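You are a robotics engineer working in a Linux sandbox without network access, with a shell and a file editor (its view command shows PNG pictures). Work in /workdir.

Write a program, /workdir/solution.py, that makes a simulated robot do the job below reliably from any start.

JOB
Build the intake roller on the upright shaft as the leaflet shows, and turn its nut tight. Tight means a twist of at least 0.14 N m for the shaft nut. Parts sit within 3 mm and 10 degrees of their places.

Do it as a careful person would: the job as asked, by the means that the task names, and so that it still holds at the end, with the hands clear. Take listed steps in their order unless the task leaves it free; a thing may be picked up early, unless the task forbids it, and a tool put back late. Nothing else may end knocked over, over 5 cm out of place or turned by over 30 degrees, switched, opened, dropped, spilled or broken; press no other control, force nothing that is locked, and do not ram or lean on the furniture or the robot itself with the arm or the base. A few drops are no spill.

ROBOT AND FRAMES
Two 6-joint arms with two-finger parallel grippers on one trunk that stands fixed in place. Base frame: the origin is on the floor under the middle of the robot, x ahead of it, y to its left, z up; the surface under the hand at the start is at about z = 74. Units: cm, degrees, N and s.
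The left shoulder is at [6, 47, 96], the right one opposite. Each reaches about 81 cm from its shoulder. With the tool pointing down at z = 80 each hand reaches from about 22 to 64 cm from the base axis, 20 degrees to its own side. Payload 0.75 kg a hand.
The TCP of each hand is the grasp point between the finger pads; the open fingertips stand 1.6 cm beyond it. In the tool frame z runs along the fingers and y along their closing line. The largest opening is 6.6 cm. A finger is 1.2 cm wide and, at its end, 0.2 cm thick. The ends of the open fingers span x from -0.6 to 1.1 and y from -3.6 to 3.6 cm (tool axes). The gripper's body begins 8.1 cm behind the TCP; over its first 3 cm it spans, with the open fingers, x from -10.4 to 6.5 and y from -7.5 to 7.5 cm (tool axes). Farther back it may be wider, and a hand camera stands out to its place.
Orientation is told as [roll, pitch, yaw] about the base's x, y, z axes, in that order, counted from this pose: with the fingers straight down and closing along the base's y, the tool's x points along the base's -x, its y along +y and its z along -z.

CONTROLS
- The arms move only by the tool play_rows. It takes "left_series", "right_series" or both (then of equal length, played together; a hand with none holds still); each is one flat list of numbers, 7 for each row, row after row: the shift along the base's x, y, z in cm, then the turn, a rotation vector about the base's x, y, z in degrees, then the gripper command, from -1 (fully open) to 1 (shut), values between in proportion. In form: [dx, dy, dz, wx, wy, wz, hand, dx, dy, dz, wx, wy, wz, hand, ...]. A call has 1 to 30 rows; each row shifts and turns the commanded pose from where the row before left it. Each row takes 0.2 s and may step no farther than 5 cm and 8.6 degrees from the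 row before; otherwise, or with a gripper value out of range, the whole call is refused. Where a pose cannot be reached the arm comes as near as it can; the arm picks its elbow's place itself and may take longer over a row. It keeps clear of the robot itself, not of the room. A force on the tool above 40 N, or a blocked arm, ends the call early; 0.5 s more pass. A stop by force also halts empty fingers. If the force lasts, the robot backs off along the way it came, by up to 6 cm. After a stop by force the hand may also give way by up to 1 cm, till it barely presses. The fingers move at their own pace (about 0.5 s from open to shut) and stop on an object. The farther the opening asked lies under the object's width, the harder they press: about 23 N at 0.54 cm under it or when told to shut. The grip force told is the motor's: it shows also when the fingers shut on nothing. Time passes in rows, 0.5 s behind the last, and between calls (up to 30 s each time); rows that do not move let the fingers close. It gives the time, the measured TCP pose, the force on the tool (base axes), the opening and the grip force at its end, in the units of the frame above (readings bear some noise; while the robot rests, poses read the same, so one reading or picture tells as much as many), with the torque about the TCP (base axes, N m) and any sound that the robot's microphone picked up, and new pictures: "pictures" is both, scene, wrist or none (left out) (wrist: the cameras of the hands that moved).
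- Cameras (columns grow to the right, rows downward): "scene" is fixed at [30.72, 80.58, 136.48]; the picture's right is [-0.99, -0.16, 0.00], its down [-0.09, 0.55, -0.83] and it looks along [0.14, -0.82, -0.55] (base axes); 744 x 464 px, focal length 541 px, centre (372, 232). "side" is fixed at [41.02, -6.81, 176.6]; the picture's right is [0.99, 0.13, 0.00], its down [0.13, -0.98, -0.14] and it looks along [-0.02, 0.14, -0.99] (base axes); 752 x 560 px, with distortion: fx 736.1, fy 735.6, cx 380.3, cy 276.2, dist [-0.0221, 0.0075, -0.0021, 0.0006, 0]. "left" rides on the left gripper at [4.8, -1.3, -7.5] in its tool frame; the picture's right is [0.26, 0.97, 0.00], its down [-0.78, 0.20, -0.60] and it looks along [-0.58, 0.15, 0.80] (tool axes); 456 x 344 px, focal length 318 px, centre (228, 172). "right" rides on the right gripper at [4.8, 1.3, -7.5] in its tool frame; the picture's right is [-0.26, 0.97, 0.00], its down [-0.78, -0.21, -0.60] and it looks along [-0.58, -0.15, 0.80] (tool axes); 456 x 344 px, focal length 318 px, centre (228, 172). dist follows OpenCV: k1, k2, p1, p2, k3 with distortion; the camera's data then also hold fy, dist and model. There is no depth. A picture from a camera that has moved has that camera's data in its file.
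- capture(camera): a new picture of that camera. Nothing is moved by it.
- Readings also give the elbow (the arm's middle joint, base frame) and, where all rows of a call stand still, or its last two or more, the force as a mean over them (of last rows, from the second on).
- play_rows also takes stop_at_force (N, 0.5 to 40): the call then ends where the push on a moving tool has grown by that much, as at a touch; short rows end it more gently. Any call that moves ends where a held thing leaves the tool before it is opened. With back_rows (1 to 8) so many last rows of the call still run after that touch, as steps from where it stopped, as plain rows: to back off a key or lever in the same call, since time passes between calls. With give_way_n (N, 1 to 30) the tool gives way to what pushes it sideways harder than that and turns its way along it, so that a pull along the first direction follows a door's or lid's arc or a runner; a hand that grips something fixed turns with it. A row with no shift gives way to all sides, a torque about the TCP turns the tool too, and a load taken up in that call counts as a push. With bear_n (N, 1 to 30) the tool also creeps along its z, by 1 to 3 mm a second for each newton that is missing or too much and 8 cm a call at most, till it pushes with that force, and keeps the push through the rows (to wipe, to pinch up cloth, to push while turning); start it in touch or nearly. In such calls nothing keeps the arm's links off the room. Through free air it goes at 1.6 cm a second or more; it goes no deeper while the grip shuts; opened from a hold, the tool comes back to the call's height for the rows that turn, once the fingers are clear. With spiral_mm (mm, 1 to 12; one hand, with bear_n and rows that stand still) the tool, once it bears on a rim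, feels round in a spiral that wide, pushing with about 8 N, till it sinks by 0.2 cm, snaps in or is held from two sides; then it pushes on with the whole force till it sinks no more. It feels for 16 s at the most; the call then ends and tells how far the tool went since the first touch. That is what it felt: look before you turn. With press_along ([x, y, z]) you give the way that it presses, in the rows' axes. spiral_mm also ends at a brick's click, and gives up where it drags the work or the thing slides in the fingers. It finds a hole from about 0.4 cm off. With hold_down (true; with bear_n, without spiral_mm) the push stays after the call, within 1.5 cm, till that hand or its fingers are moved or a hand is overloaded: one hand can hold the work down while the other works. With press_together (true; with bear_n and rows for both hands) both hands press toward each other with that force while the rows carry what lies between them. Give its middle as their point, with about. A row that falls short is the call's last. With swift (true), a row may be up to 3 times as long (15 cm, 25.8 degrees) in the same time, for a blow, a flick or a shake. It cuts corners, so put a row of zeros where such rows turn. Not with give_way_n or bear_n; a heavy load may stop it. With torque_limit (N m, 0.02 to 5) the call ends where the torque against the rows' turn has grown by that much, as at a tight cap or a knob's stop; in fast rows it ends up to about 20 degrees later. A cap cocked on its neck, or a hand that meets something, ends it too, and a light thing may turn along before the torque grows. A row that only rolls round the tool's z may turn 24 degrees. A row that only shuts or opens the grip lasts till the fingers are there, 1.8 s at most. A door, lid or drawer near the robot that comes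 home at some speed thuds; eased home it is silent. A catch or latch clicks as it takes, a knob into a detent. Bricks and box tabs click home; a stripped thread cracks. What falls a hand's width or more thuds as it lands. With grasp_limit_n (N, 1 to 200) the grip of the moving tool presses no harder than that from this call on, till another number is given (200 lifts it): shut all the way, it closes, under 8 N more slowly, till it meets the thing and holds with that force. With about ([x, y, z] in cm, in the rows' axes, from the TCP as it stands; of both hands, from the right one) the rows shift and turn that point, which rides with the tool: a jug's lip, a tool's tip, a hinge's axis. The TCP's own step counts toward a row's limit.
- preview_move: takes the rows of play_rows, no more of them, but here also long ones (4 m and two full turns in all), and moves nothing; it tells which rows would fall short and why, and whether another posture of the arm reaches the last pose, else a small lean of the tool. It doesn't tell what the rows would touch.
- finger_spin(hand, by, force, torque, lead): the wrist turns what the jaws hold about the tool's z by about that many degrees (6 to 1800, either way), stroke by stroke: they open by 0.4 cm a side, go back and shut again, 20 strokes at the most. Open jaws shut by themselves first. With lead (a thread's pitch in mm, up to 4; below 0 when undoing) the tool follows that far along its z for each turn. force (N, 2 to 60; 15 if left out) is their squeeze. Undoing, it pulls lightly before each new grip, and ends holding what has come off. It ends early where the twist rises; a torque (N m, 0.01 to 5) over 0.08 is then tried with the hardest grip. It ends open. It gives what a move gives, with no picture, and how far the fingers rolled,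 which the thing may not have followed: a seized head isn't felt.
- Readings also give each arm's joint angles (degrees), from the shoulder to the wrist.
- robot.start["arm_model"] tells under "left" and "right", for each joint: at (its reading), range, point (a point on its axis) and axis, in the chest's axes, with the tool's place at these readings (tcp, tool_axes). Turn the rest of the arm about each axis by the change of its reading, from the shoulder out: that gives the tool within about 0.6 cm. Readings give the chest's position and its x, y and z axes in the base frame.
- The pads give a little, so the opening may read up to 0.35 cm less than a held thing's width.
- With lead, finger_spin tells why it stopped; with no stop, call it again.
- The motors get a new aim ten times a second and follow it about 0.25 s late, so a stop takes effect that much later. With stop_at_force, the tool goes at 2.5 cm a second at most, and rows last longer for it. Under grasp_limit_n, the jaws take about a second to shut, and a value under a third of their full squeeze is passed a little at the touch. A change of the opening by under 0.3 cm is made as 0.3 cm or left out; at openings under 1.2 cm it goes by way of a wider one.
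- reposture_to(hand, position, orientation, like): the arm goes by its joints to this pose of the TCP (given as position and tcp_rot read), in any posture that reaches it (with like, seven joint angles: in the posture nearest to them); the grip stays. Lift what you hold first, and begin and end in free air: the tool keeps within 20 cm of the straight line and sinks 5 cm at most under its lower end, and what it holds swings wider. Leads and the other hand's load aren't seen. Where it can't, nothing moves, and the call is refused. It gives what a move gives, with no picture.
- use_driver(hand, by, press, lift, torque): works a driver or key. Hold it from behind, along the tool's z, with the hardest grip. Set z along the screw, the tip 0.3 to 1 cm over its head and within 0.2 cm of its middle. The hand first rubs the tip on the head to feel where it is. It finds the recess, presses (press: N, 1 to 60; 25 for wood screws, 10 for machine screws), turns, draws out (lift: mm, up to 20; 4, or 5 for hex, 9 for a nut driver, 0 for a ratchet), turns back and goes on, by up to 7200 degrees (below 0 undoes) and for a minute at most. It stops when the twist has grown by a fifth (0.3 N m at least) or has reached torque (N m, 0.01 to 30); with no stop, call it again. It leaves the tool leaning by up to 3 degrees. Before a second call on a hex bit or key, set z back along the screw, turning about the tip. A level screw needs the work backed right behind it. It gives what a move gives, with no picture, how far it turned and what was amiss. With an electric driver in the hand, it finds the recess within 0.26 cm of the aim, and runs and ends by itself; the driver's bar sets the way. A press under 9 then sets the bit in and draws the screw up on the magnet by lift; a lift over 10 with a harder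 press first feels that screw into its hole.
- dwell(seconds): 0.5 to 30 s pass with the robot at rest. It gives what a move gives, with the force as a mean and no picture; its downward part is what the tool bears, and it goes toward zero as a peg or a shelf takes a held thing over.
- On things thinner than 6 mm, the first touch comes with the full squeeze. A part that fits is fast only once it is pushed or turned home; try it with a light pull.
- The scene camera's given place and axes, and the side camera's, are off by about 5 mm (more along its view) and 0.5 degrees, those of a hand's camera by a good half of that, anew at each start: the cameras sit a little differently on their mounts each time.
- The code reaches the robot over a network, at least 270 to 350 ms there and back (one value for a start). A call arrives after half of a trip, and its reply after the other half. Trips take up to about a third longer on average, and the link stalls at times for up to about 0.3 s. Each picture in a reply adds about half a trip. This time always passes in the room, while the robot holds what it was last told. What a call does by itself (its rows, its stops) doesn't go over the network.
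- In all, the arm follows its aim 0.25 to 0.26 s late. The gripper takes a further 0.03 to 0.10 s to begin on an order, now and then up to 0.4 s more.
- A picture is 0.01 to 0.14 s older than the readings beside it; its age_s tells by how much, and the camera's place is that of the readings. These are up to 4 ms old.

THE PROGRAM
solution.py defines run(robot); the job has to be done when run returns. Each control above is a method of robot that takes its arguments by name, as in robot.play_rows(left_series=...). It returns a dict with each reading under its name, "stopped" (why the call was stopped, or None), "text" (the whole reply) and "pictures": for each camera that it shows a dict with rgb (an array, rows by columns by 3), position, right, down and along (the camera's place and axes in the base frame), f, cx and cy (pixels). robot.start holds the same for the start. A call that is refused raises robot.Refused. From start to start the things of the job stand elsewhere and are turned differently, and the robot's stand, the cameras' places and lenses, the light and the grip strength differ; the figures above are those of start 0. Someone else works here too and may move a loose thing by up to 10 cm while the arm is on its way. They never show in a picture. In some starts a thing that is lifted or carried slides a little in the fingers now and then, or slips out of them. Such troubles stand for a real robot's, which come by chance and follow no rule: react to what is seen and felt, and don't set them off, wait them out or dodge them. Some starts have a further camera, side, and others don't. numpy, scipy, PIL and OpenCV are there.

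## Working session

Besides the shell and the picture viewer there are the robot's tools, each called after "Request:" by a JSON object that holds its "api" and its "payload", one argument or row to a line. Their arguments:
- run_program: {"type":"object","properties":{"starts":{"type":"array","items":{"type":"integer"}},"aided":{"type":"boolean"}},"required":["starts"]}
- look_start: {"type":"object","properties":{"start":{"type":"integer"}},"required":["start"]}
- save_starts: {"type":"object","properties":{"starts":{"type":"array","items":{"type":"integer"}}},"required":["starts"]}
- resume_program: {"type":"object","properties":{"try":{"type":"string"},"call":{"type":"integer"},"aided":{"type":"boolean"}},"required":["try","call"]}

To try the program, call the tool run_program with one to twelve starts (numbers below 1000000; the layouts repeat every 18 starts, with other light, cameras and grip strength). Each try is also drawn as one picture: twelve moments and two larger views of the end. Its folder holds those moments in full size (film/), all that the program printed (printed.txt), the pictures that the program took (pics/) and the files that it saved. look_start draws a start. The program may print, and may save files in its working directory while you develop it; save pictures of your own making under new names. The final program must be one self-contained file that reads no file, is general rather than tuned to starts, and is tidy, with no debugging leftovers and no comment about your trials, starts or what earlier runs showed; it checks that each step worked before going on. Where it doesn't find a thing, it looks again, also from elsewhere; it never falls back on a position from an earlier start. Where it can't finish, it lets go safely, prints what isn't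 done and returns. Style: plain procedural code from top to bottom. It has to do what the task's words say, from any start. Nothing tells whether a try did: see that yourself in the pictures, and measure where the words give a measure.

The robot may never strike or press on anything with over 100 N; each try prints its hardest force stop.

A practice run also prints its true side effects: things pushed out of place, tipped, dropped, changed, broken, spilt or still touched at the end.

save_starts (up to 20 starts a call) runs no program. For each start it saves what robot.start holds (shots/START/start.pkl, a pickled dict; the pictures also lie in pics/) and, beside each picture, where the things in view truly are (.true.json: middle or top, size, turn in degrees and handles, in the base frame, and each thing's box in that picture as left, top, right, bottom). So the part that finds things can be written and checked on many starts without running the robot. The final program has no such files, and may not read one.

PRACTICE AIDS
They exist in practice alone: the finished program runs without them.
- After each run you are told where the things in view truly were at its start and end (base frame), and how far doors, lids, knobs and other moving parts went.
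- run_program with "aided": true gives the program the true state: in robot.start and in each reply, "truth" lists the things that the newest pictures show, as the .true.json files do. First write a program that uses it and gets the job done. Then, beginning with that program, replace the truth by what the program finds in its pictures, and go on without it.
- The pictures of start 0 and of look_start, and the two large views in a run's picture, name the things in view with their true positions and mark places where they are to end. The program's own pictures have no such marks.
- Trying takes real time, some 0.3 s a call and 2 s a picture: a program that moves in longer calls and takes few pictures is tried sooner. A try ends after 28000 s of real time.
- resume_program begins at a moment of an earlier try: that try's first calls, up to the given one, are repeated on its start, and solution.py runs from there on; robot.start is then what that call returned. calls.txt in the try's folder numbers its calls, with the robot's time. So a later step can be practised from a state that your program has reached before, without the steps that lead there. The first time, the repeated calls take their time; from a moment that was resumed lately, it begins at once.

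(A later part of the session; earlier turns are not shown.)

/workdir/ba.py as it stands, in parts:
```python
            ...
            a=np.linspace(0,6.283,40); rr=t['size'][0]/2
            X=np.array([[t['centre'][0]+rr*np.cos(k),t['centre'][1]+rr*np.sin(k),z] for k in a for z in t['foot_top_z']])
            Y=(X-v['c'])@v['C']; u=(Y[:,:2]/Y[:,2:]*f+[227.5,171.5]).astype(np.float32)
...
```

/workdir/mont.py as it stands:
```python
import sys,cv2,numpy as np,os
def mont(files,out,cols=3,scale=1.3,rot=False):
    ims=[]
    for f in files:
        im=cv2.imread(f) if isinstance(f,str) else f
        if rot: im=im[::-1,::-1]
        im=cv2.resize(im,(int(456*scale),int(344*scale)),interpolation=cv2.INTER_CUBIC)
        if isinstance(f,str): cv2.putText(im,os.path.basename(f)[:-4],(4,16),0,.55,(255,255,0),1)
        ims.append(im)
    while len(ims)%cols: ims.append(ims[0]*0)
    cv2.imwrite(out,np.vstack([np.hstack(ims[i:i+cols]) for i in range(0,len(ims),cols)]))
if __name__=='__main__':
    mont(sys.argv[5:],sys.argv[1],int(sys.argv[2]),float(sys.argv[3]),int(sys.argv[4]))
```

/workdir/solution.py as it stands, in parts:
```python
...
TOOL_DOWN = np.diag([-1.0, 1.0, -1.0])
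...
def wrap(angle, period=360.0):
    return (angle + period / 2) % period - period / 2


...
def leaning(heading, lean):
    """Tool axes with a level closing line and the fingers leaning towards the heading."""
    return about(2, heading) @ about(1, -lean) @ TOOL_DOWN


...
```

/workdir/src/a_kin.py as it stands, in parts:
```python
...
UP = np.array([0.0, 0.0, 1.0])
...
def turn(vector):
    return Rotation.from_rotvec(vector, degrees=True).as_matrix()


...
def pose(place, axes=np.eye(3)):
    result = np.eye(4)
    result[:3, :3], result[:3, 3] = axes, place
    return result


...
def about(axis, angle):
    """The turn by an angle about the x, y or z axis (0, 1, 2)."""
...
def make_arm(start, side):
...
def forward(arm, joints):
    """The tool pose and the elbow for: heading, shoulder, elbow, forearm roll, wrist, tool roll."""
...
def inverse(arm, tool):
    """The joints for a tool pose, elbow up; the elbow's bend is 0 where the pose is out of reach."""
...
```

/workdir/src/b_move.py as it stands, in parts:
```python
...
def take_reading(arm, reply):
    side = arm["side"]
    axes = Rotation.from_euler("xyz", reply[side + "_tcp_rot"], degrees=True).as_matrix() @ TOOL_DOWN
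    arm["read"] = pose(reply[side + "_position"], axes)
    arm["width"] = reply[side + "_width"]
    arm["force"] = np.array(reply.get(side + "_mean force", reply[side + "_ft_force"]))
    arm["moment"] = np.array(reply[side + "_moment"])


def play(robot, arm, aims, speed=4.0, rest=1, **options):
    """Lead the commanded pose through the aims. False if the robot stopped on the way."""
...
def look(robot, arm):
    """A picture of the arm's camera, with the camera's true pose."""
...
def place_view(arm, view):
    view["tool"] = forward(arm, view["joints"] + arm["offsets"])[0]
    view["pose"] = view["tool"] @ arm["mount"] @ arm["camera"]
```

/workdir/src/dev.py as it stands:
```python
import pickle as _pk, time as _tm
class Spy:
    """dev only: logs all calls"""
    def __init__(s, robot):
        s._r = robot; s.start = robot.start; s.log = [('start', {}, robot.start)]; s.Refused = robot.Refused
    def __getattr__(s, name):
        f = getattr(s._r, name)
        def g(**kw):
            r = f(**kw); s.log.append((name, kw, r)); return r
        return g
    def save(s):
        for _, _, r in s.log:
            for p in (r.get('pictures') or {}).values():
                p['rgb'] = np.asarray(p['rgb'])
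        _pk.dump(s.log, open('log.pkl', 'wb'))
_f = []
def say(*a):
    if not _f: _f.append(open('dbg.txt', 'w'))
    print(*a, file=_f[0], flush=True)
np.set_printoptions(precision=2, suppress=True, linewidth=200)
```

Request:
{"api": "run_program", "payload": {
  "starts": [0]
}}

```text
start 0: the program ran to its end; ended at 81 s after 44 calls; force stops 0; side effects: none; picture: runs/006_start0/film.png
truly, at the start (base frame, cm): belt pulley middle [39.5, 0.5, 74.8], turned -178.0 degrees; black spacer middle [29.9, 10.8, 74.8], turned 72.0 degrees; green intake wheel middle [47.5, 20.9, 75.0], turned 156.0 degrees; black spacer middle [56.9, 36.2, 74.8], turned -22.0 degrees; orange star wheel middle [48.3, -15.5, 74.7], turned -85.0 degrees; black spacer middle [56.2, 31.5, 74.8], turned 69.0 degrees; green intake wheel middle [58.0, 6.0, 75.0], turned 90.0 degrees; roller bearing middle [49.8, -5.3, 74.4], turned -108.0 degrees; shaft nut middle [26.1, 6.1, 74.7], turned 123.0 degrees; roller shaft middle [46.0, 8.0, 83.0], turned -90.0 degrees; worn wheel middle [43.0, -32.0, 75.7], turned -90.0 degrees; output carrier middle [39.5, 46.0, 75.8], turned -50.0 degrees; cover nut middle [32.0, 50.0, 74.8], turned -90.0 degrees; axle nut middle [47.0, -47.0, 82.4], turned -90.0 degrees
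truly, at the end (base frame, cm): belt pulley middle [39.5, 0.5, 74.8], turned -178.0 degrees; black spacer middle [29.9, 10.8, 74.8], turned 72.0 degrees; green intake wheel middle [47.5, 20.9, 75.0], turned 156.0 degrees; black spacer middle [56.9, 36.2, 74.8], turned -22.0 degrees; orange star wheel middle [48.3, -15.5, 74.7], turned -85.0 degrees; black spacer middle [56.2, 31.5, 74.8], turned 69.0 degrees; green intake wheel middle [58.0, 6.0, 75.0], turned 90.0 degrees; roller bearing middle [49.8, -5.3, 74.4], turned -108.0 degrees; shaft nut middle [26.1, 6.1, 74.7], turned 123.0 degrees; cover nut middle [32.0, 50.0, 74.8], turned -90.0 degrees; axle nut middle [47.0, -47.0, 82.4], turned -90.0 degrees; red fork leg middle [47.0, -49.2, 81.2], turned -89.0 degrees; output carrier middle [39.5, 46.0, 75.8], turned -50.0 degrees; worn wheel middle [43.0, -32.0, 75.7], turned -90.0 degrees; new wheel middle [47.0, -47.0, 78.9], turned -90.0 degrees; gearbox cover middle [51.0, 49.5, 74.4], turned -95.0 degrees
```

```bash
cd /workdir; cat runs/006_start0/dbg.txt | cut -c1-220; python3 mont.py v/a.jpg 5 0.8 0 $(ls runs/006_start0/pics/*_left.png | sed -n 2,13p) $(ls runs/006_start0/pics/*_right.png | sed -n 2,13p)
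```

```text
left True [-34.06  -5.65 102.22 -10.07  98.37 -34.22] moved [-1.  1. -1. -1.  1. -1.] lag [-0.14  0.71 -0.06 -0.07 -0.32 -0.03] [-2.46  2.18 -2.11] [-0.02 -0.14  0.03]
left True [-21.18  18.72  76.38  -1.62  99.81  -6.24] moved [ 1.  1. -1.  1.  1.  1.] lag [-0.07  0.33 -0.11  0.75 -0.37  0.15] [-4.29  1.47 -1.93] [-0.07 -0.04  0.04]
left True [-46.55   4.51 100.89  22.7   70.72 -83.4 ] moved [-1. -1.  1.  1. -1. -1.] lag [-0.03 -0.17 -0.06 -0.1   0.13 -0.5 ] [ 3.14 -3.42  0.71] [0.04 0.13 0.05]
left True [-33.33  30.66  63.79   0.    85.55 -13.33] moved [ 1.  1. -1. -1.  1.  1.] lag [-0.21  0.52 -1.04  0.61  0.63 -0.1 ] [-5.38  3.35 -1.56] [-0.02 -0.11  0.  ]
left True [-39.38  23.41  80.33  -0.47  44.27   0.86] moved [-1. -1.  1.  1. -1.  1.] lag [-0.39 -1.24  0.29  1.33 -0.44 -1.27] [ 5.49 -4.46  0.33] [0.1  0.04 0.01]
left True [-39.86  25.6   69.74   7.53  87.41  69.62] moved [-1.  1. -1.  1.  1.  1.] lag [-0.6  -0.88  1.31  1.22 -2.14 -0.55] [-3.63  4.07 -1.73] [-0.11 -0.06  0.05]
left True [-45.74  40.63  48.48  -4.13  81.78  24.53] moved [-1.  1. -1. -1. -1. -1.] lag [-0.54 -0.63  0.72  1.23 -1.11 -0.81] [-5.29  5.45 -1.91] [ 0.03 -0.05  0.01]
left True [-47.88  38.02  45.38  -3.85 108.   -18.71] moved [-1. -1. -1.  1.  1. -1.] lag [-0.18 -1.37 -0.41  0.27  0.18 -0.15] [ 1.   -0.8  -2.81] [-0.07 -0.1   0.01]
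left True [-63.85  43.13  41.93   4.99  94.39 -83.45] moved [-1.  1. -1.  1. -1. -1.] lag [ 0.22  0.56 -1.26 -0.43  0.47 -0.13] [-3.16  6.88 -2.13] [ 0.04  0.12 -0.01]
left True [-63.17  31.11  53.94 -15.54 107.96 -51.3 ] moved [ 1. -1.  1. -1.  1.  1.] lag [-0.04 -1.17  0.32 -0.17  0.38  0.33] [ 4.   -6.97  1.16] [-0.07 -0.07  0.06]
right True [ 34.06  -5.64 102.22  10.07  98.36  34.21] moved [ 1.  1. -1.  1.  1.  1.] lag [ 0.31  1.    0.18 -0.03 -0.42 -0.14] [-2.31 -1.84 -2.16] [ 0.03 -0.1   0.  ]
right True [21.18 18.73 76.37  1.62 99.81  6.24] moved [-1.  1. -1. -1.  1. -1.] lag [ 0.5   0.72 -0.03 -1.03 -0.43  0.15] [-4.68 -1.29 -2.27] [ 0.1  -0.14 -0.02]
right True [ 46.55   4.52 100.88 -22.71  70.72  83.41] moved [ 1. -1.  1. -1. -1.  1.] lag [ 0.   -0.15  0.33  0.19 -0.35  0.62] [3.61 3.31 0.74] [-0.06  0.15 -0.08]
right True [33.33 30.67 63.78  0.   85.55 13.33] moved [-1.  1. -1.  1.  1. -1.] lag [ 0.18  0.73 -0.78 -0.67  0.4   0.15] [-5.29 -2.98 -1.69] [ 0.02 -0.11 -0.06]
right True [39.38 23.42 80.32  0.47 44.26 -0.86] moved [ 1. -1.  1. -1. -1. -1.] lag [ 0.7  -1.06  0.33 -1.7  -0.31  1.38] [ 5.59  4.24 -0.02] [-0.07  0.05  0.  ]
right True [ 39.86  25.61  69.74  -7.53  87.41 -69.62] moved [ 1.  1. -1. -1.  1. -1.] lag [ 0.75 -1.17  2.2  -1.38 -2.86  0.89] [-4.21 -3.6  -2.03] [ 0.14 -0.08  0.01]
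right True [ 45.74  40.64  48.47   4.13  81.78 -24.53] moved [ 1.  1. -1.  1. -1.  1.] lag [ 0.7  -0.44  0.78 -1.52 -1.27  1.04] [-5.42 -5.49 -2.28] [ 0.08 -0.12  0.01]
right True [ 47.88  38.03  45.36   3.85 108.01  18.71] moved [ 1. -1. -1. -1.  1.  1.] lag [ 0.48 -1.28  0.04 -0.46 -0.04  0.56] [ 2.35  1.96 -1.73] [ 0.07 -0.12  0.03]
right True [63.85 43.14 41.91 -4.99 94.39 83.45] moved [ 1.  1. -1. -1. -1.  1.] lag [-0.25  0.42 -0.44  0.4   0.03  0.22] [-3.65 -7.56 -2.55] [ 0.13 -0.03  0.  ]
right True [ 63.17  31.12  53.93  15.54 107.96  51.3 ] moved [-1. -1.  1.  1.  1. -1.] lag [-0.03 -0.79  0.32  0.01  0.28 -0.43] [3.51 7.58 1.79] [ 0.02 -0.07 -0.02]
```

View /workdir/v/a.jpg

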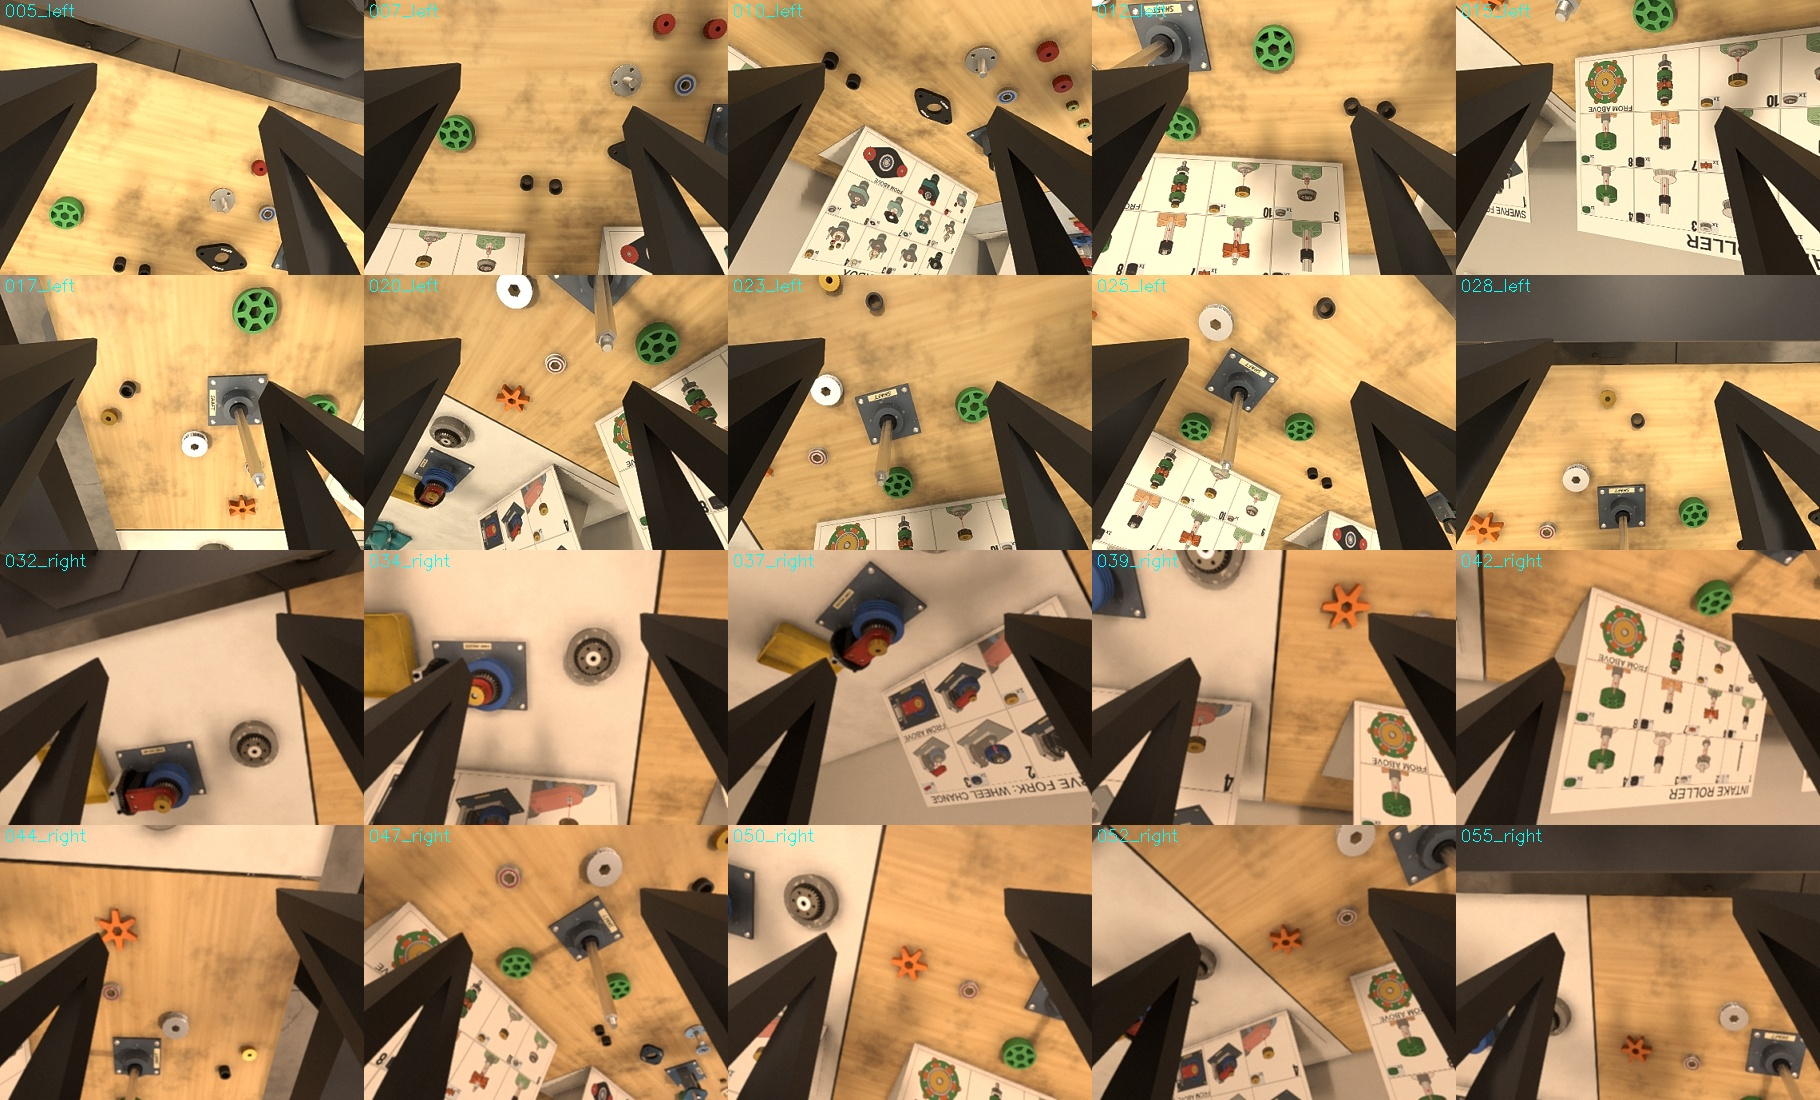

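```bash
cd /workdir; cat > src/c_calib.py <<'E'
# ---------------------------------------------------------------- calibration

def rays(view, pixels):
    """Directions in the camera's frame."""
    pixels = np.atleast_2d(pixels)
    return np.c_[(pixels - view["centre"]) / view["f"], np.ones(len(pixels))]


def project(view, points):
    local = (np.asarray(points) - view["pose"][:3, 3]) @ view["pose"][:3, :3]
    return local[..., :2] / np.maximum(local[..., 2:], 0.5) * view["f"] + view["centre"]


def open_finger_mask(views):
    """The fingers are what stays dark in all pictures of one camera."""
    bright = np.percentile([v["rgb"].max(axis=2) / np.percentile(v["rgb"].max(axis=2), 90) for v in views], 85, axis=0)
    return cv2.morphologyEx((bright < 0.5).astype(np.uint8), cv2.MORPH_OPEN, np.ones((3, 3)))


def find_matches(views):
    """Rows of (first view, second view, ray in the first, ray in the second) for spots seen twice."""
    sift = cv2.SIFT_create(contrastThreshold=0.012, enable_precise_upscale=True)
    masks = {side: 1 - cv2.dilate(open_finger_mask([v for v in views if v["side"] == side]), np.ones((11, 11)))
             for side in {v["side"] for v in views}}
    spots = []
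    for view in views:
        keys, marks = sift.detectAndCompute(cv2.cvtColor(view["rgb"], cv2.COLOR_RGB2GRAY), masks[view["side"]])
        if len(keys) < 2:
            spots.append(None)
            continue
        spots.append((rays(view, [k.pt for k in keys]), np.sqrt(marks / marks.sum(axis=1, keepdims=True))))
    rows = []
    for i, j in zip(*np.triu_indices(len(views), 1)):
        if spots[i] is None or spots[j] is None:
            continue
        pairs = cv2.BFMatcher().knnMatch(spots[i][1], spots[j][1], k=2)
        pairs = np.array([(a.queryIdx, a.trainIdx) for a, b in pairs if a.distance < 0.8 * b.distance])
        if len(pairs) < 8:
            continue
        found = np.c_[np.tile([i, j], (len(pairs), 1)), spots[i][0][pairs[:, 0]], spots[j][0][pairs[:, 1]]]
        rows.append(found[::1 + len(found) // 120])
    return np.vstack(rows)


def cross_rays(poses, matches):
    """For each match: how far its rays miss each other (radians), where they meet, and at what angle."""
    i, j = matches[:, :2].astype(int).T
    a, b = (np.einsum("nij,nj->ni", poses[k, :3, :3], r / np.linalg.norm(r, axis=1, keepdims=True))
            for k, r in ((i, matches[:, 2:5]), (j, matches[:, 5:8])))
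    base = poses[j, :3, 3] - poses[i, :3, 3]
    normal = np.cross(a, b)
    miss = (normal * base).sum(axis=1) / np.hypot(np.linalg.norm(np.cross(base, a), axis=1),
                                                   np.linalg.norm(np.cross(base, b), axis=1))
    sine = np.maximum(np.linalg.norm(normal, axis=1), 1e-6)
    depth = (np.cross(base, b) * normal).sum(axis=1) / sine ** 2
    return miss, poses[i, :3, 3] + depth[:, None] * a, np.where(depth > 4, sine, 0)


def calibrate(arms, views):
    """Fit the joints' offsets and the cameras' mounts. Gives the table's height and the spots seen."""
    matches = find_matches(views)
    spread = np.tile([2, 2, 2, 3, 3, 2, 0.4, 0.4, 0.4, 0.25, 0.25, 0.25], len(arms))

    def poses_for(guess):
        for arm, own in zip(arms, guess.reshape(-1, 12)):
            arm["offsets"], arm["mount"] = own[:6], pose(own[9:], turn(own[6:9]))
            for view in views:
                if view["side"] == arm["side"]:
                    place_view(arm, view)
        return np.array([view["pose"] for view in views])

    def misses(guess, chosen):
        return cross_rays(poses_for(guess), chosen)[0] * views[0]["f"]

    guess = np.zeros(len(spread))
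    for scale in (16, 12, 8, 6, 4, 3, 2, 1.5, 1, 0.7, 0.5, 0.5, 0.4, 0.4):
        _, spots, sine = cross_rays(poses_for(guess), matches)
        chosen = matches[(sine > 0.1) & (spots[:, 2] > 68) & (spots[:, 2] < 108)]
        miss = misses(guess, chosen)
        slope = np.array([misses(guess + step, chosen) - miss for step in np.eye(len(guess)) * 1e-4]).T * 1e4
        weight = 1 / (1 + (miss / scale / 1.5) ** 2) ** 2 / scale ** 2 / 4
        guess -= np.linalg.solve(slope.T @ (slope * weight[:, None]) + np.diag(spread ** -2.0),
                                 slope.T @ (weight * miss) + guess / spread ** 2)
    miss, spots, sine = cross_rays(poses_for(guess), matches)
    good = (abs(miss) * views[0]["f"] < 0.7) & (sine > 0.2)
    return spots[good], matches[good], miss, guess
E
cat > dv.py <<'E'
import pickle,sys,time,glob,re
import numpy as np,cv2
for f in sorted(glob.glob('/workdir/src/[a-r]_*.py')): exec(compile(open(f).read(),f,'exec'))
np.set_printoptions(precision=2,suppress=True,linewidth=200)
def say(*a): pass
E
cat > t1.py <<'E'
exec(open('dv.py').read())
for run in sys.argv[1:]:
    arms,views=pickle.load(open(f'runs/{run}/survey.pkl','rb'))
    t=time.time(); spots,m,miss,g=calibrate(arms,views)
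    print(run,time.time()-t,len(miss),len(m),np.median(abs(miss[abs(miss)<1/318]))*318); print(g.reshape(2,12))
    print(np.bincount(m[:,:2].astype(int).ravel()))
    T=spots[abs(spots[:,2]-74)<1]
    s=least_squares(lambda x:T[:,2]-x[0]-x[1]*(T[:,0]-45)-x[2]*T[:,1],[74,0,0],loss='cauchy',f_scale=.08); print(len(T),s.x[0],np.degrees(s.x[1:]),np.median(abs(s.fun)))
E
python3 t1.py 006_start0
```

```text
006_start0 2.2561581134796143 7752 2427 0.1860285494588529
[[ 0.35 -0.06 -0.4  -2.73  1.52 -0.32  0.16 -0.01 -0.01 -0.08  0.06  0.3 ]
 [ 0.31  0.32 -0.54 -2.58  4.63  2.08 -0.03  0.15  0.08 -0.11 -0.3   0.55]]
[150 272  79 330 191 325 211 500 429 272  63 167  99 168 208 272 248 356 304 210]
1618 74.25495732701552 [-0.08  0.1 ] 0.08301763272939147
```

```bash
cd /workdir; cat > t2.py <<'E'
exec(open('dv.py').read())
import fitk2b
def grav(arm,q):
    T,el=forward(arm,q); sh=arm['shoulder']; w=T[:3,3]-arm['links'][2]*T[:3,2]
    A=about(2,q[0]); B=A@about(1,q[1]+q[2]); C=B@about(2,q[3])
    ax=[UP,A[:,1],A[:,1],B[:,2],C[:,1],T[:3,2]]; pts=[sh,sh,el,w,w,w]
    ms=[(0.8,sh*.3+el*.7,1),(0.7,el*.4+w*.6,2),(0.9,w+T[:3,:3]@np.array([-1.0,0,9]),5)]
    t=np.zeros(6)
    for m,x,last in ms:
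        for j in range(last+1): t[j]+=ax[j]@np.cross(x-pts[j],[0,0,-9.81*m])/100
    return t,ax,pts
for run in sys.argv[1:]:
    st=pickle.load(open('shots/0/start.pkl','rb')); arm=make_arm(st,'left')
    V=pickle.load(open(f'runs/{run}/ba_left.pkl','rb'))[:44]
    views=[]
    for v in V:
        q=inverse(arm,pose(v['c'],Rotation.from_matrix(v['C']).as_matrix())@np.linalg.inv(arm['camera']))
        g,ax,pts=grav(arm,q); tau=np.array([a@(np.cross(v['P']-p,v['F'])/100+v['M']) for a,p in zip(ax,pts)])
        views.append(dict(rgb=v['rgb'],f=317.7,centre=np.array([227.5,171.5]),side='left',joints=q,g=g,tau=tau))
    spots,m,miss,g0=calibrate([arm],views); print(run,g0,len(m))
    allm=find_matches(views); ms,sp,si=cross_rays(np.array([v['pose'] for v in views]),allm); m=allm[(abs(ms)*318<2.5)&(si>.15)&(sp[:,2]>70)&(sp[:,2]<105)]
    L0=np.array(arm['links'])
    names={'links':3,'f':3,'grav':5,'tau':6,'sgn':6,'tanhg':5,'gain':6,'k1':1}
    for use in ([],['links'],['f'],['k1'],['grav'],['tau'],['sgn'],['tanhg'],['gain'],list(names)):
        def res(x):
            P={k:np.zeros(n) for k,n in names.items()}; i=12
            for k in use: P[k]=x[i:i+names[k]]; i+=names[k]
            arm['links']=L0+P['links']; M=pose(x[9:12],turn(x[6:9]))@arm['camera']
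            poses=np.array([forward(arm,v['joints']*(1+P['gain']/100)+x[:6]+np.r_[0,P['grav']]*v['g']+np.r_[0,P['tanhg']]*np.tanh(v['g']/.05)+P['tau']*v['tau']+P['sgn']*np.sign(v['tau']))[0]@M for v in views])
            mm=m.copy()
            for c in(2,5):
                u=mm[:,c:c+2]; u=u*(1+P['f'][0]/100+P['k1'][0]*(u**2).sum(1,keepdims=True)/100)+P['f'][1:]/318; mm[:,c:c+2]=u
            return np.r_[cross_rays(poses,mm)[0]*318,x*.3]
        s=least_squares(res,np.r_[g0,np.zeros(sum(names[k] for k in use))],loss='cauchy',f_scale=.4,max_nfev=15)
        print(use,round(s.cost,1),round(np.median(abs(s.fun)),3),s.x[:12],s.x[12:])
E
touch fitk2b.py; time python3 t2.py 004_start0 004_start18
```

```text
004_start0 [-0.    0.12 -0.35 -2.7   1.31 -0.33  0.07 -0.07 -0.01 -0.05  0.01  0.37] 16973
[] 949.5 0.201 [ 0.    0.11 -0.36 -2.71  1.32 -0.16  0.08 -0.07 -0.16 -0.05  0.01  0.38] []
['links'] 945.6 0.2 [-0.01  0.13 -0.37 -2.71  1.33 -0.16  0.07 -0.07 -0.16 -0.05  0.    0.18] [-0.06 -0.01  0.18]
['f'] 945.9 0.2 [ 0.    0.07 -0.35 -2.71  1.33 -0.17  0.05 -0.06 -0.17 -0.01  0.03  0.38] [-0.05 -0.43  0.2 ]
['k1'] 949.4 0.201 [-0.    0.11 -0.36 -2.71  1.32 -0.16  0.08 -0.08 -0.16 -0.05  0.01  0.38] [0.02]
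['grav'] 939.3 0.198 [-0.01  0.07 -0.23 -2.7   1.31 -0.17  0.07 -0.06 -0.17 -0.06 -0.    0.39] [ 0.01 -0.02  0.05  0.03  3.63]
['tau'] 925.1 0.195 [-0.    0.09 -0.34 -2.71  1.32 -0.17  0.07 -0.08 -0.17 -0.04 -0.01  0.38] [ 0.   -0.04  0.    0.02  0.01  0.27]
['sgn'] 927.2 0.198 [ 0.    0.08 -0.34 -2.71  1.33 -0.17  0.07 -0.08 -0.16 -0.04 -0.    0.38] [ 0.01 -0.01  0.01 -0.    0.01  0.01]
['tanhg'] 941.0 0.197 [-0.    0.07 -0.17 -2.7   1.32 -0.17  0.07 -0.08 -0.17 -0.05 -0.    0.38] [ 0.07 -0.17  0.02 -0.01  0.07]
['gain'] 934.6 0.196 [-0.   -0.05 -0.43 -2.71  1.33 -0.17  0.06 -0.05 -0.17 -0.04 -0.01  0.39] [ 0.2   0.26  0.17 -0.06  0.04  0.  ]
['links', 'f', 'grav', 'tau', 'sgn', 'tanhg', 'gain', 'k1'] 885.0 0.188 [-0.   -0.2  -0.29 -2.7   1.24 -0.19  0.02  0.   -0.19 -0.04  0.01  0.21] [-0.05 -0.03  0.21 -0.12 -0.42  0.1   0.11 -0.07 -0.06  0.25  0.01 -0.01 -0.01 -0.02  0.04  0.01 -0.4   0.   -0.    0.03 -0.01  0.02  0.02 -0.2  -0.29  0.01  0.    0.34  0.11 -0.71  0.42 -0.28  0.24
 -0.12  0.05]
004_start18 [ 0.   -0.14 -0.22 -2.7   1.35 -0.87  0.09 -0.1  -0.03  0.17  0.04  0.07] 14775
[] 838.9 0.199 [ 0.   -0.13 -0.23 -2.7   1.35 -0.45  0.09 -0.1  -0.45  0.17  0.04  0.07] []
['links'] 836.0 0.198 [ 0.   -0.11 -0.23 -2.7   1.36 -0.45  0.09 -0.09 -0.45  0.16  0.04  0.03] [-0.04  0.01  0.03]
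['f'] 837.2 0.199 [-0.   -0.17 -0.21 -2.69  1.35 -0.44  0.12 -0.07 -0.44  0.18  0.02  0.08] [-0.03  0.21  0.36]
['k1'] 838.1 0.199 [-0.   -0.14 -0.22 -2.7   1.35 -0.45  0.09 -0.1  -0.45  0.16  0.04  0.09] [0.15]
['grav'] 838.2 0.199 [-0.   -0.14 -0.2  -2.69  1.34 -0.45  0.09 -0.09 -0.45  0.17  0.04  0.09] [ 0.   -0.01  0.01  0.04 -2.49]
['tau'] 831.2 0.197 [-0.   -0.1  -0.25 -2.69  1.35 -0.45  0.1  -0.09 -0.45  0.16  0.05  0.06] [ 0.02 -0.02  0.01 -0.04 -0.02  0.07]
['sgn'] 834.9 0.199 [-0.   -0.13 -0.23 -2.69  1.34 -0.45  0.09 -0.1  -0.45  0.16  0.04  0.07] [ 0.   -0.    0.01 -0.01 -0.01 -0.  ]
['tanhg'] 837.6 0.199 [-0.   -0.06 -0.11 -2.69  1.34 -0.45  0.09 -0.1  -0.45  0.17  0.04  0.09] [-0.06 -0.11  0.01  0.   -0.21]
['gain'] 831.9 0.196 [ 0.   -0.07 -0.05 -2.7   1.39 -0.45  0.09 -0.07 -0.45  0.14  0.04  0.1 ] [-0.1  -0.16 -0.17 -0.04 -0.14 -0.03]
['links', 'f', 'grav', 'tau', 'sgn', 'tanhg', 'gain', 'k1'] 819.7 0.191 [ 0.   -0.02  0.08 -2.69  1.37 -0.45  0.11 -0.08 -0.44  0.16  0.02  0.02] [-0.04  0.    0.02 -0.19  0.22  0.02  0.01 -0.03  0.13  0.05 -0.01  0.03 -0.    0.01 -0.04 -0.02  0.11 -0.01 -0.   -0.    0.    0.   -0.01 -0.02  0.08  0.    0.   -0.22 -0.11 -0.25 -0.25  0.03 -0.11
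 -0.05  0.09]
real	0m54.868s
user	1m20.095s
sys	0m2.036s
```

```bash
cd /workdir; cat >> src/b_move.py <<'E'
def aim_for(arm, tool):
    """The command that brings the tool to a true pose."""
    return forward(arm, inverse(arm, tool) - arm["offsets"])[0]


def go(robot, arm, *tools, **options):
    return play(robot, arm, [aim_for(arm, tool) for tool in tools], **options)


def reposture(robot, arm, aim):
    """Go to a commanded pose by the joints, which also makes the command known exactly."""
    angles = Rotation.from_matrix(aim[:3, :3] @ TOOL_DOWN).as_euler("xyz", degrees=True)
    take_reading(arm, robot.reposture_to(hand=arm["side"], position=aim[:3, 3].tolist(), orientation=angles.tolist(),
                                         like=arm["angles"]))
    arm["aim"] = aim


E
python3 - <<'E'
s=open('src/b_move.py').read()
s=s.replace('''    arm["width"] = reply''','''    arm["angles"] = list(reply[side + "_joint angles"])
    arm["width"] = reply''')
open('src/b_move.py','w').write(s)
s=open('src/c_calib.py').read()
s=s.replace('0.4, 0.4, 0.4, 0.25','0.25, 0.25, 0.25, 0.25')
open('src/c_calib.py','w').write(s)
E
cat > src/t_survey.py <<'E'
SURVEY = [(26, 34, 104, 0, -12), (38, 34, 103, -15, -15), (36, 26, 100, 30, 22), (44, 22, 100, -20, 0), (42, 14, 100, -40, 28),
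          (42, 22, 101, -110, -8), (42, 8, 100, -70, 10), (35, 13, 104, -30, -12), (30, 2, 101, 20, 5), (24, 6, 104, -15, -14)]
def run(robot):
    robot = Spy(robot)
    arms = [make_arm(robot.start, s) for s in ('left', 'right')]
    views = []
    def home(arm): return pose([22, 38 * arm['sign'], 106], leaning(0, 0))
    for arm in arms: reposture(robot, arm, home(arm))
    for arm in arms:
        for x, y, z, heading, lean in SURVEY:
            aim = pose([x, y * arm['sign'], z], leaning(heading * arm['sign'], lean))
            q0 = inverse(arm, arm['read'])
            ok = play(robot, arm, [aim], rest=0)
            views.append(look(robot, arm))
            q = inverse(arm, aim)
            say(arm['side'], ok, 'lag', (q - views[-1]['joints']) * np.sign(q - q0))
        play(robot, arm, [home(arm)])
    calibrate(arms, views)
    _pk.dump((arms, views), open('survey.pkl', 'wb'))
    arm = arms[0]; close = []
    truth = robot.start['truth']
    sh = [t for t in truth if t['name'] == 'roller shaft'][0]['centre']
    seen = set()
    for t in truth:
        if t['name'] in ('belt pulley', 'green intake wheel', 'orange star wheel', 'roller bearing', 'black spacer', 'shaft nut') and t['name'] not in seen:
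            c = np.array(t['centre'])
            if np.linalg.norm(c[:2] - [6, 47]) > 56: continue
            seen.add(t['name'])
            head = np.degrees(np.arctan2(*(c - sh)[1::-1])) + 180
            head = np.clip(wrap(head + 40), -110, 110) - 40
            ax = leaning(head, 0)
            go(robot, arm, pose([c[0], c[1], 97], ax))
            for dz, lean in ((6, 5), (3.2, 0), (3, 30)):
                go(robot, arm, pose(c + [0, 0, dz] - about(2, head)[:, 0] * 1.0, leaning(head, lean)))
                close.append((t, look(robot, arm)))
            go(robot, arm, pose([c[0], c[1], 97], ax))
    go(robot, arm, pose([sh[0] - 6, sh[1] + 6, 100], leaning(-45, 10)))
    for dx, z, head, lean in ((3, 95, -45, 5), (1, 94, -45, 30), (2, 94, -90, 15), (2, 94, 0, 15), (4, 93, -45, 45)):
        go(robot, arm, pose(np.array([sh[0], sh[1], z]) - about(2, head)[:, 0] * dx, leaning(head, lean)))
        close.append(('shaft', look(robot, arm)))
    go(robot, arm, pose([sh[0] - 6, sh[1] + 6, 100], leaning(-45, 10)))
    go(robot, arm, pose([sh[0] - 12, sh[1] + 12, 98], leaning(-30, -5)))
    for g in (-1, -.5, 0, .4, 1):
        arm['grip'] = g
        play(robot, arm, [], rest=3)
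        close.append(('grip', look(robot, arm)))
    _pk.dump((arms, close), open('close.pkl', 'wb'))
    robot.save()
E
cat src/[a-r]_*.py src/dev.py src/t_survey.py > solution.py; ls src
```

```text
a_kin.py
b_move.py
c_calib.py
dev.py
t_survey.py
```

Request:
{"api": "run_program", "payload": {
  "starts": [12],
  "aided": true
}}

```text
start 12: the program ran to its end; ended at 179 s after 107 calls; force stops 0; side effects: none; picture: runs/007_start12/film.png
truly, at the start (base frame, cm): belt pulley middle [35.7, 1.3, 74.8], turned -31.0 degrees; black spacer middle [57.8, -14.0, 74.8], turned -94.0 degrees; green intake wheel middle [42.0, 29.5, 75.0], turned -66.0 degrees; black spacer middle [55.8, 20.8, 74.8], turned 97.0 degrees; orange star wheel middle [30.9, 11.8, 74.7], turned -75.0 degrees; black spacer middle [50.6, 18.9, 74.8], turned -70.0 degrees; green intake wheel middle [29.0, 34.6, 75.0], turned 164.0 degrees; roller bearing middle [43.5, 18.2, 74.4], turned 5.0 degrees; shaft nut middle [39.0, -12.4, 74.7], turned 5.0 degrees; roller shaft middle [46.0, 8.0, 83.0], turned -90.0 degrees; output carrier middle [39.5, 46.0, 75.8], turned -50.0 degrees; cover nut middle [32.0, 50.0, 74.8], turned -90.0 degrees; worn wheel middle [43.0, -32.0, 75.7], turned -90.0 degrees; output bearing middle [40.0, 54.5, 74.5], turned -90.0 degrees
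truly, at the end (base frame, cm): belt pulley middle [35.7, 1.3, 74.8], turned -31.0 degrees; black spacer middle [57.8, -14.0, 74.8], turned -94.0 degrees; green intake wheel middle [42.0, 29.5, 75.0], turned -66.0 degrees; black spacer middle [55.8, 20.8, 74.8], turned 97.0 degrees; orange star wheel middle [30.9, 12.2, 74.7], turned -75.0 degrees; black spacer middle [50.6, 18.9, 74.8], turned -70.0 degrees; green intake wheel middle [29.0, 34.6, 75.0], turned 164.0 degrees; roller bearing middle [43.5, 18.2, 74.4], turned 5.0 degrees; shaft nut middle [39.0, -12.4, 74.7], turned 5.0 degrees; roller shaft middle [46.0, 8.0, 83.0], turned -90.0 degrees; output carrier middle [39.5, 46.0, 75.8], turned -50.0 degrees; axle nut middle [47.0, -47.0, 82.4], turned -90.0 degrees; red fork leg middle [47.0, -49.2, 81.2], turned -89.0 degrees; cover nut middle [32.0, 50.0, 74.8], turned -90.0 degrees; worn wheel middle [43.0, -32.0, 75.7], turned -90.0 degrees; new wheel middle [47.0, -47.0, 78.9], turned -90.0 degrees
```

```bash
cd /workdir; cat runs/007_start12/dbg.txt | cut -c1-220; python3 t1.py 007_start12; cat > t3.py <<'E'
exec(open('dv.py').read())
from mont import mont
arms,close=pickle.load(open('runs/007_start12/close.pkl','rb'))
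ims=[]
for k,(t,v) in enumerate(close):
    im=v['rgb'][:,:,::-1].copy()
    if isinstance(t,dict):
        c=np.array([*t['centre'][:2],t['foot_top_z'][1]]); r=t['size'][0]/2
        for a in np.linspace(0,6.28,24): cv2.circle(im,tuple(np.round(project(v,c+r*np.array([np.cos(a),np.sin(a),0]))).astype(int)),1,(255,0,255),-1)
    cv2.putText(im,str(k),(4,16),0,.6,(255,255,0),2)
    ims.append(im)
mont(ims,'v/a.jpg',5,.85)
E
python3 t3.py
```

```text
left True lag [ 0.03 -0.3   0.47  0.18  0.06 -0.13]
left True lag [ 0.08 -0.13  0.88 -0.03  0.23  0.25]
left True lag [0.19 0.5  0.04 0.38 0.16 0.4 ]
left True lag [ 0.1  -0.33  0.95  0.21  0.29 -0.01]
left True lag [0.04 1.94 0.55 0.02 0.99 0.04]
left True lag [-0.02 -0.29  0.97  0.27  0.29  0.31]
left True lag [ 0.11 -0.9  -0.01  0.12  0.88  0.35]
left True lag [ 0.01  2.4   0.06 -0.32 -0.2   0.29]
left True lag [ 0.06 -0.71  0.53  0.38  0.14  0.4 ]
left True lag [0.15 2.08 0.06 0.39 0.27 0.24]
right True lag [ 0.21 -0.02  0.66  0.23 -0.06 -0.01]
right True lag [ 0.11 -0.46  0.31  0.2  -0.13  0.14]
right True lag [ 0.06  0.75 -0.24  0.22  0.09  0.16]
right True lag [ 0.2  -0.31  1.02  0.14  0.31  0.26]
right True lag [-0.06  1.84  0.53  0.13  0.89  0.31]
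right True lag [-0.05 -0.4   0.72  0.32  0.28  0.26]
right True lag [-0.05 -0.34  0.95  0.22  0.02  0.16]
right True lag [0.1  1.8  1.01 0.22 0.15 0.25]
right True lag [ 0.03  0.02  1.51  0.19 -0.49  0.28]
right True lag [ 0.11  1.65 -0.77  0.08  0.48 -0.11]
007_start12 2.238072395324707 7143 1840 0.20511276261197506
[[ 0.22 -0.14  0.   -2.47 -0.13  2.5  -0.01 -0.16  0.04 -0.35  0.14  0.24]
 [-0.37 -0.14  0.42 -1.21  2.42  0.2   0.    0.13  0.   -0.08 -0.12 -0.04]]
[121 203  54 244 171 243 128 360 286 139  70 122 104 171 215 189 223 241 248 148]
1051 74.17456701265569 [-0.11  0.1 ] 0.12835324275788607
```

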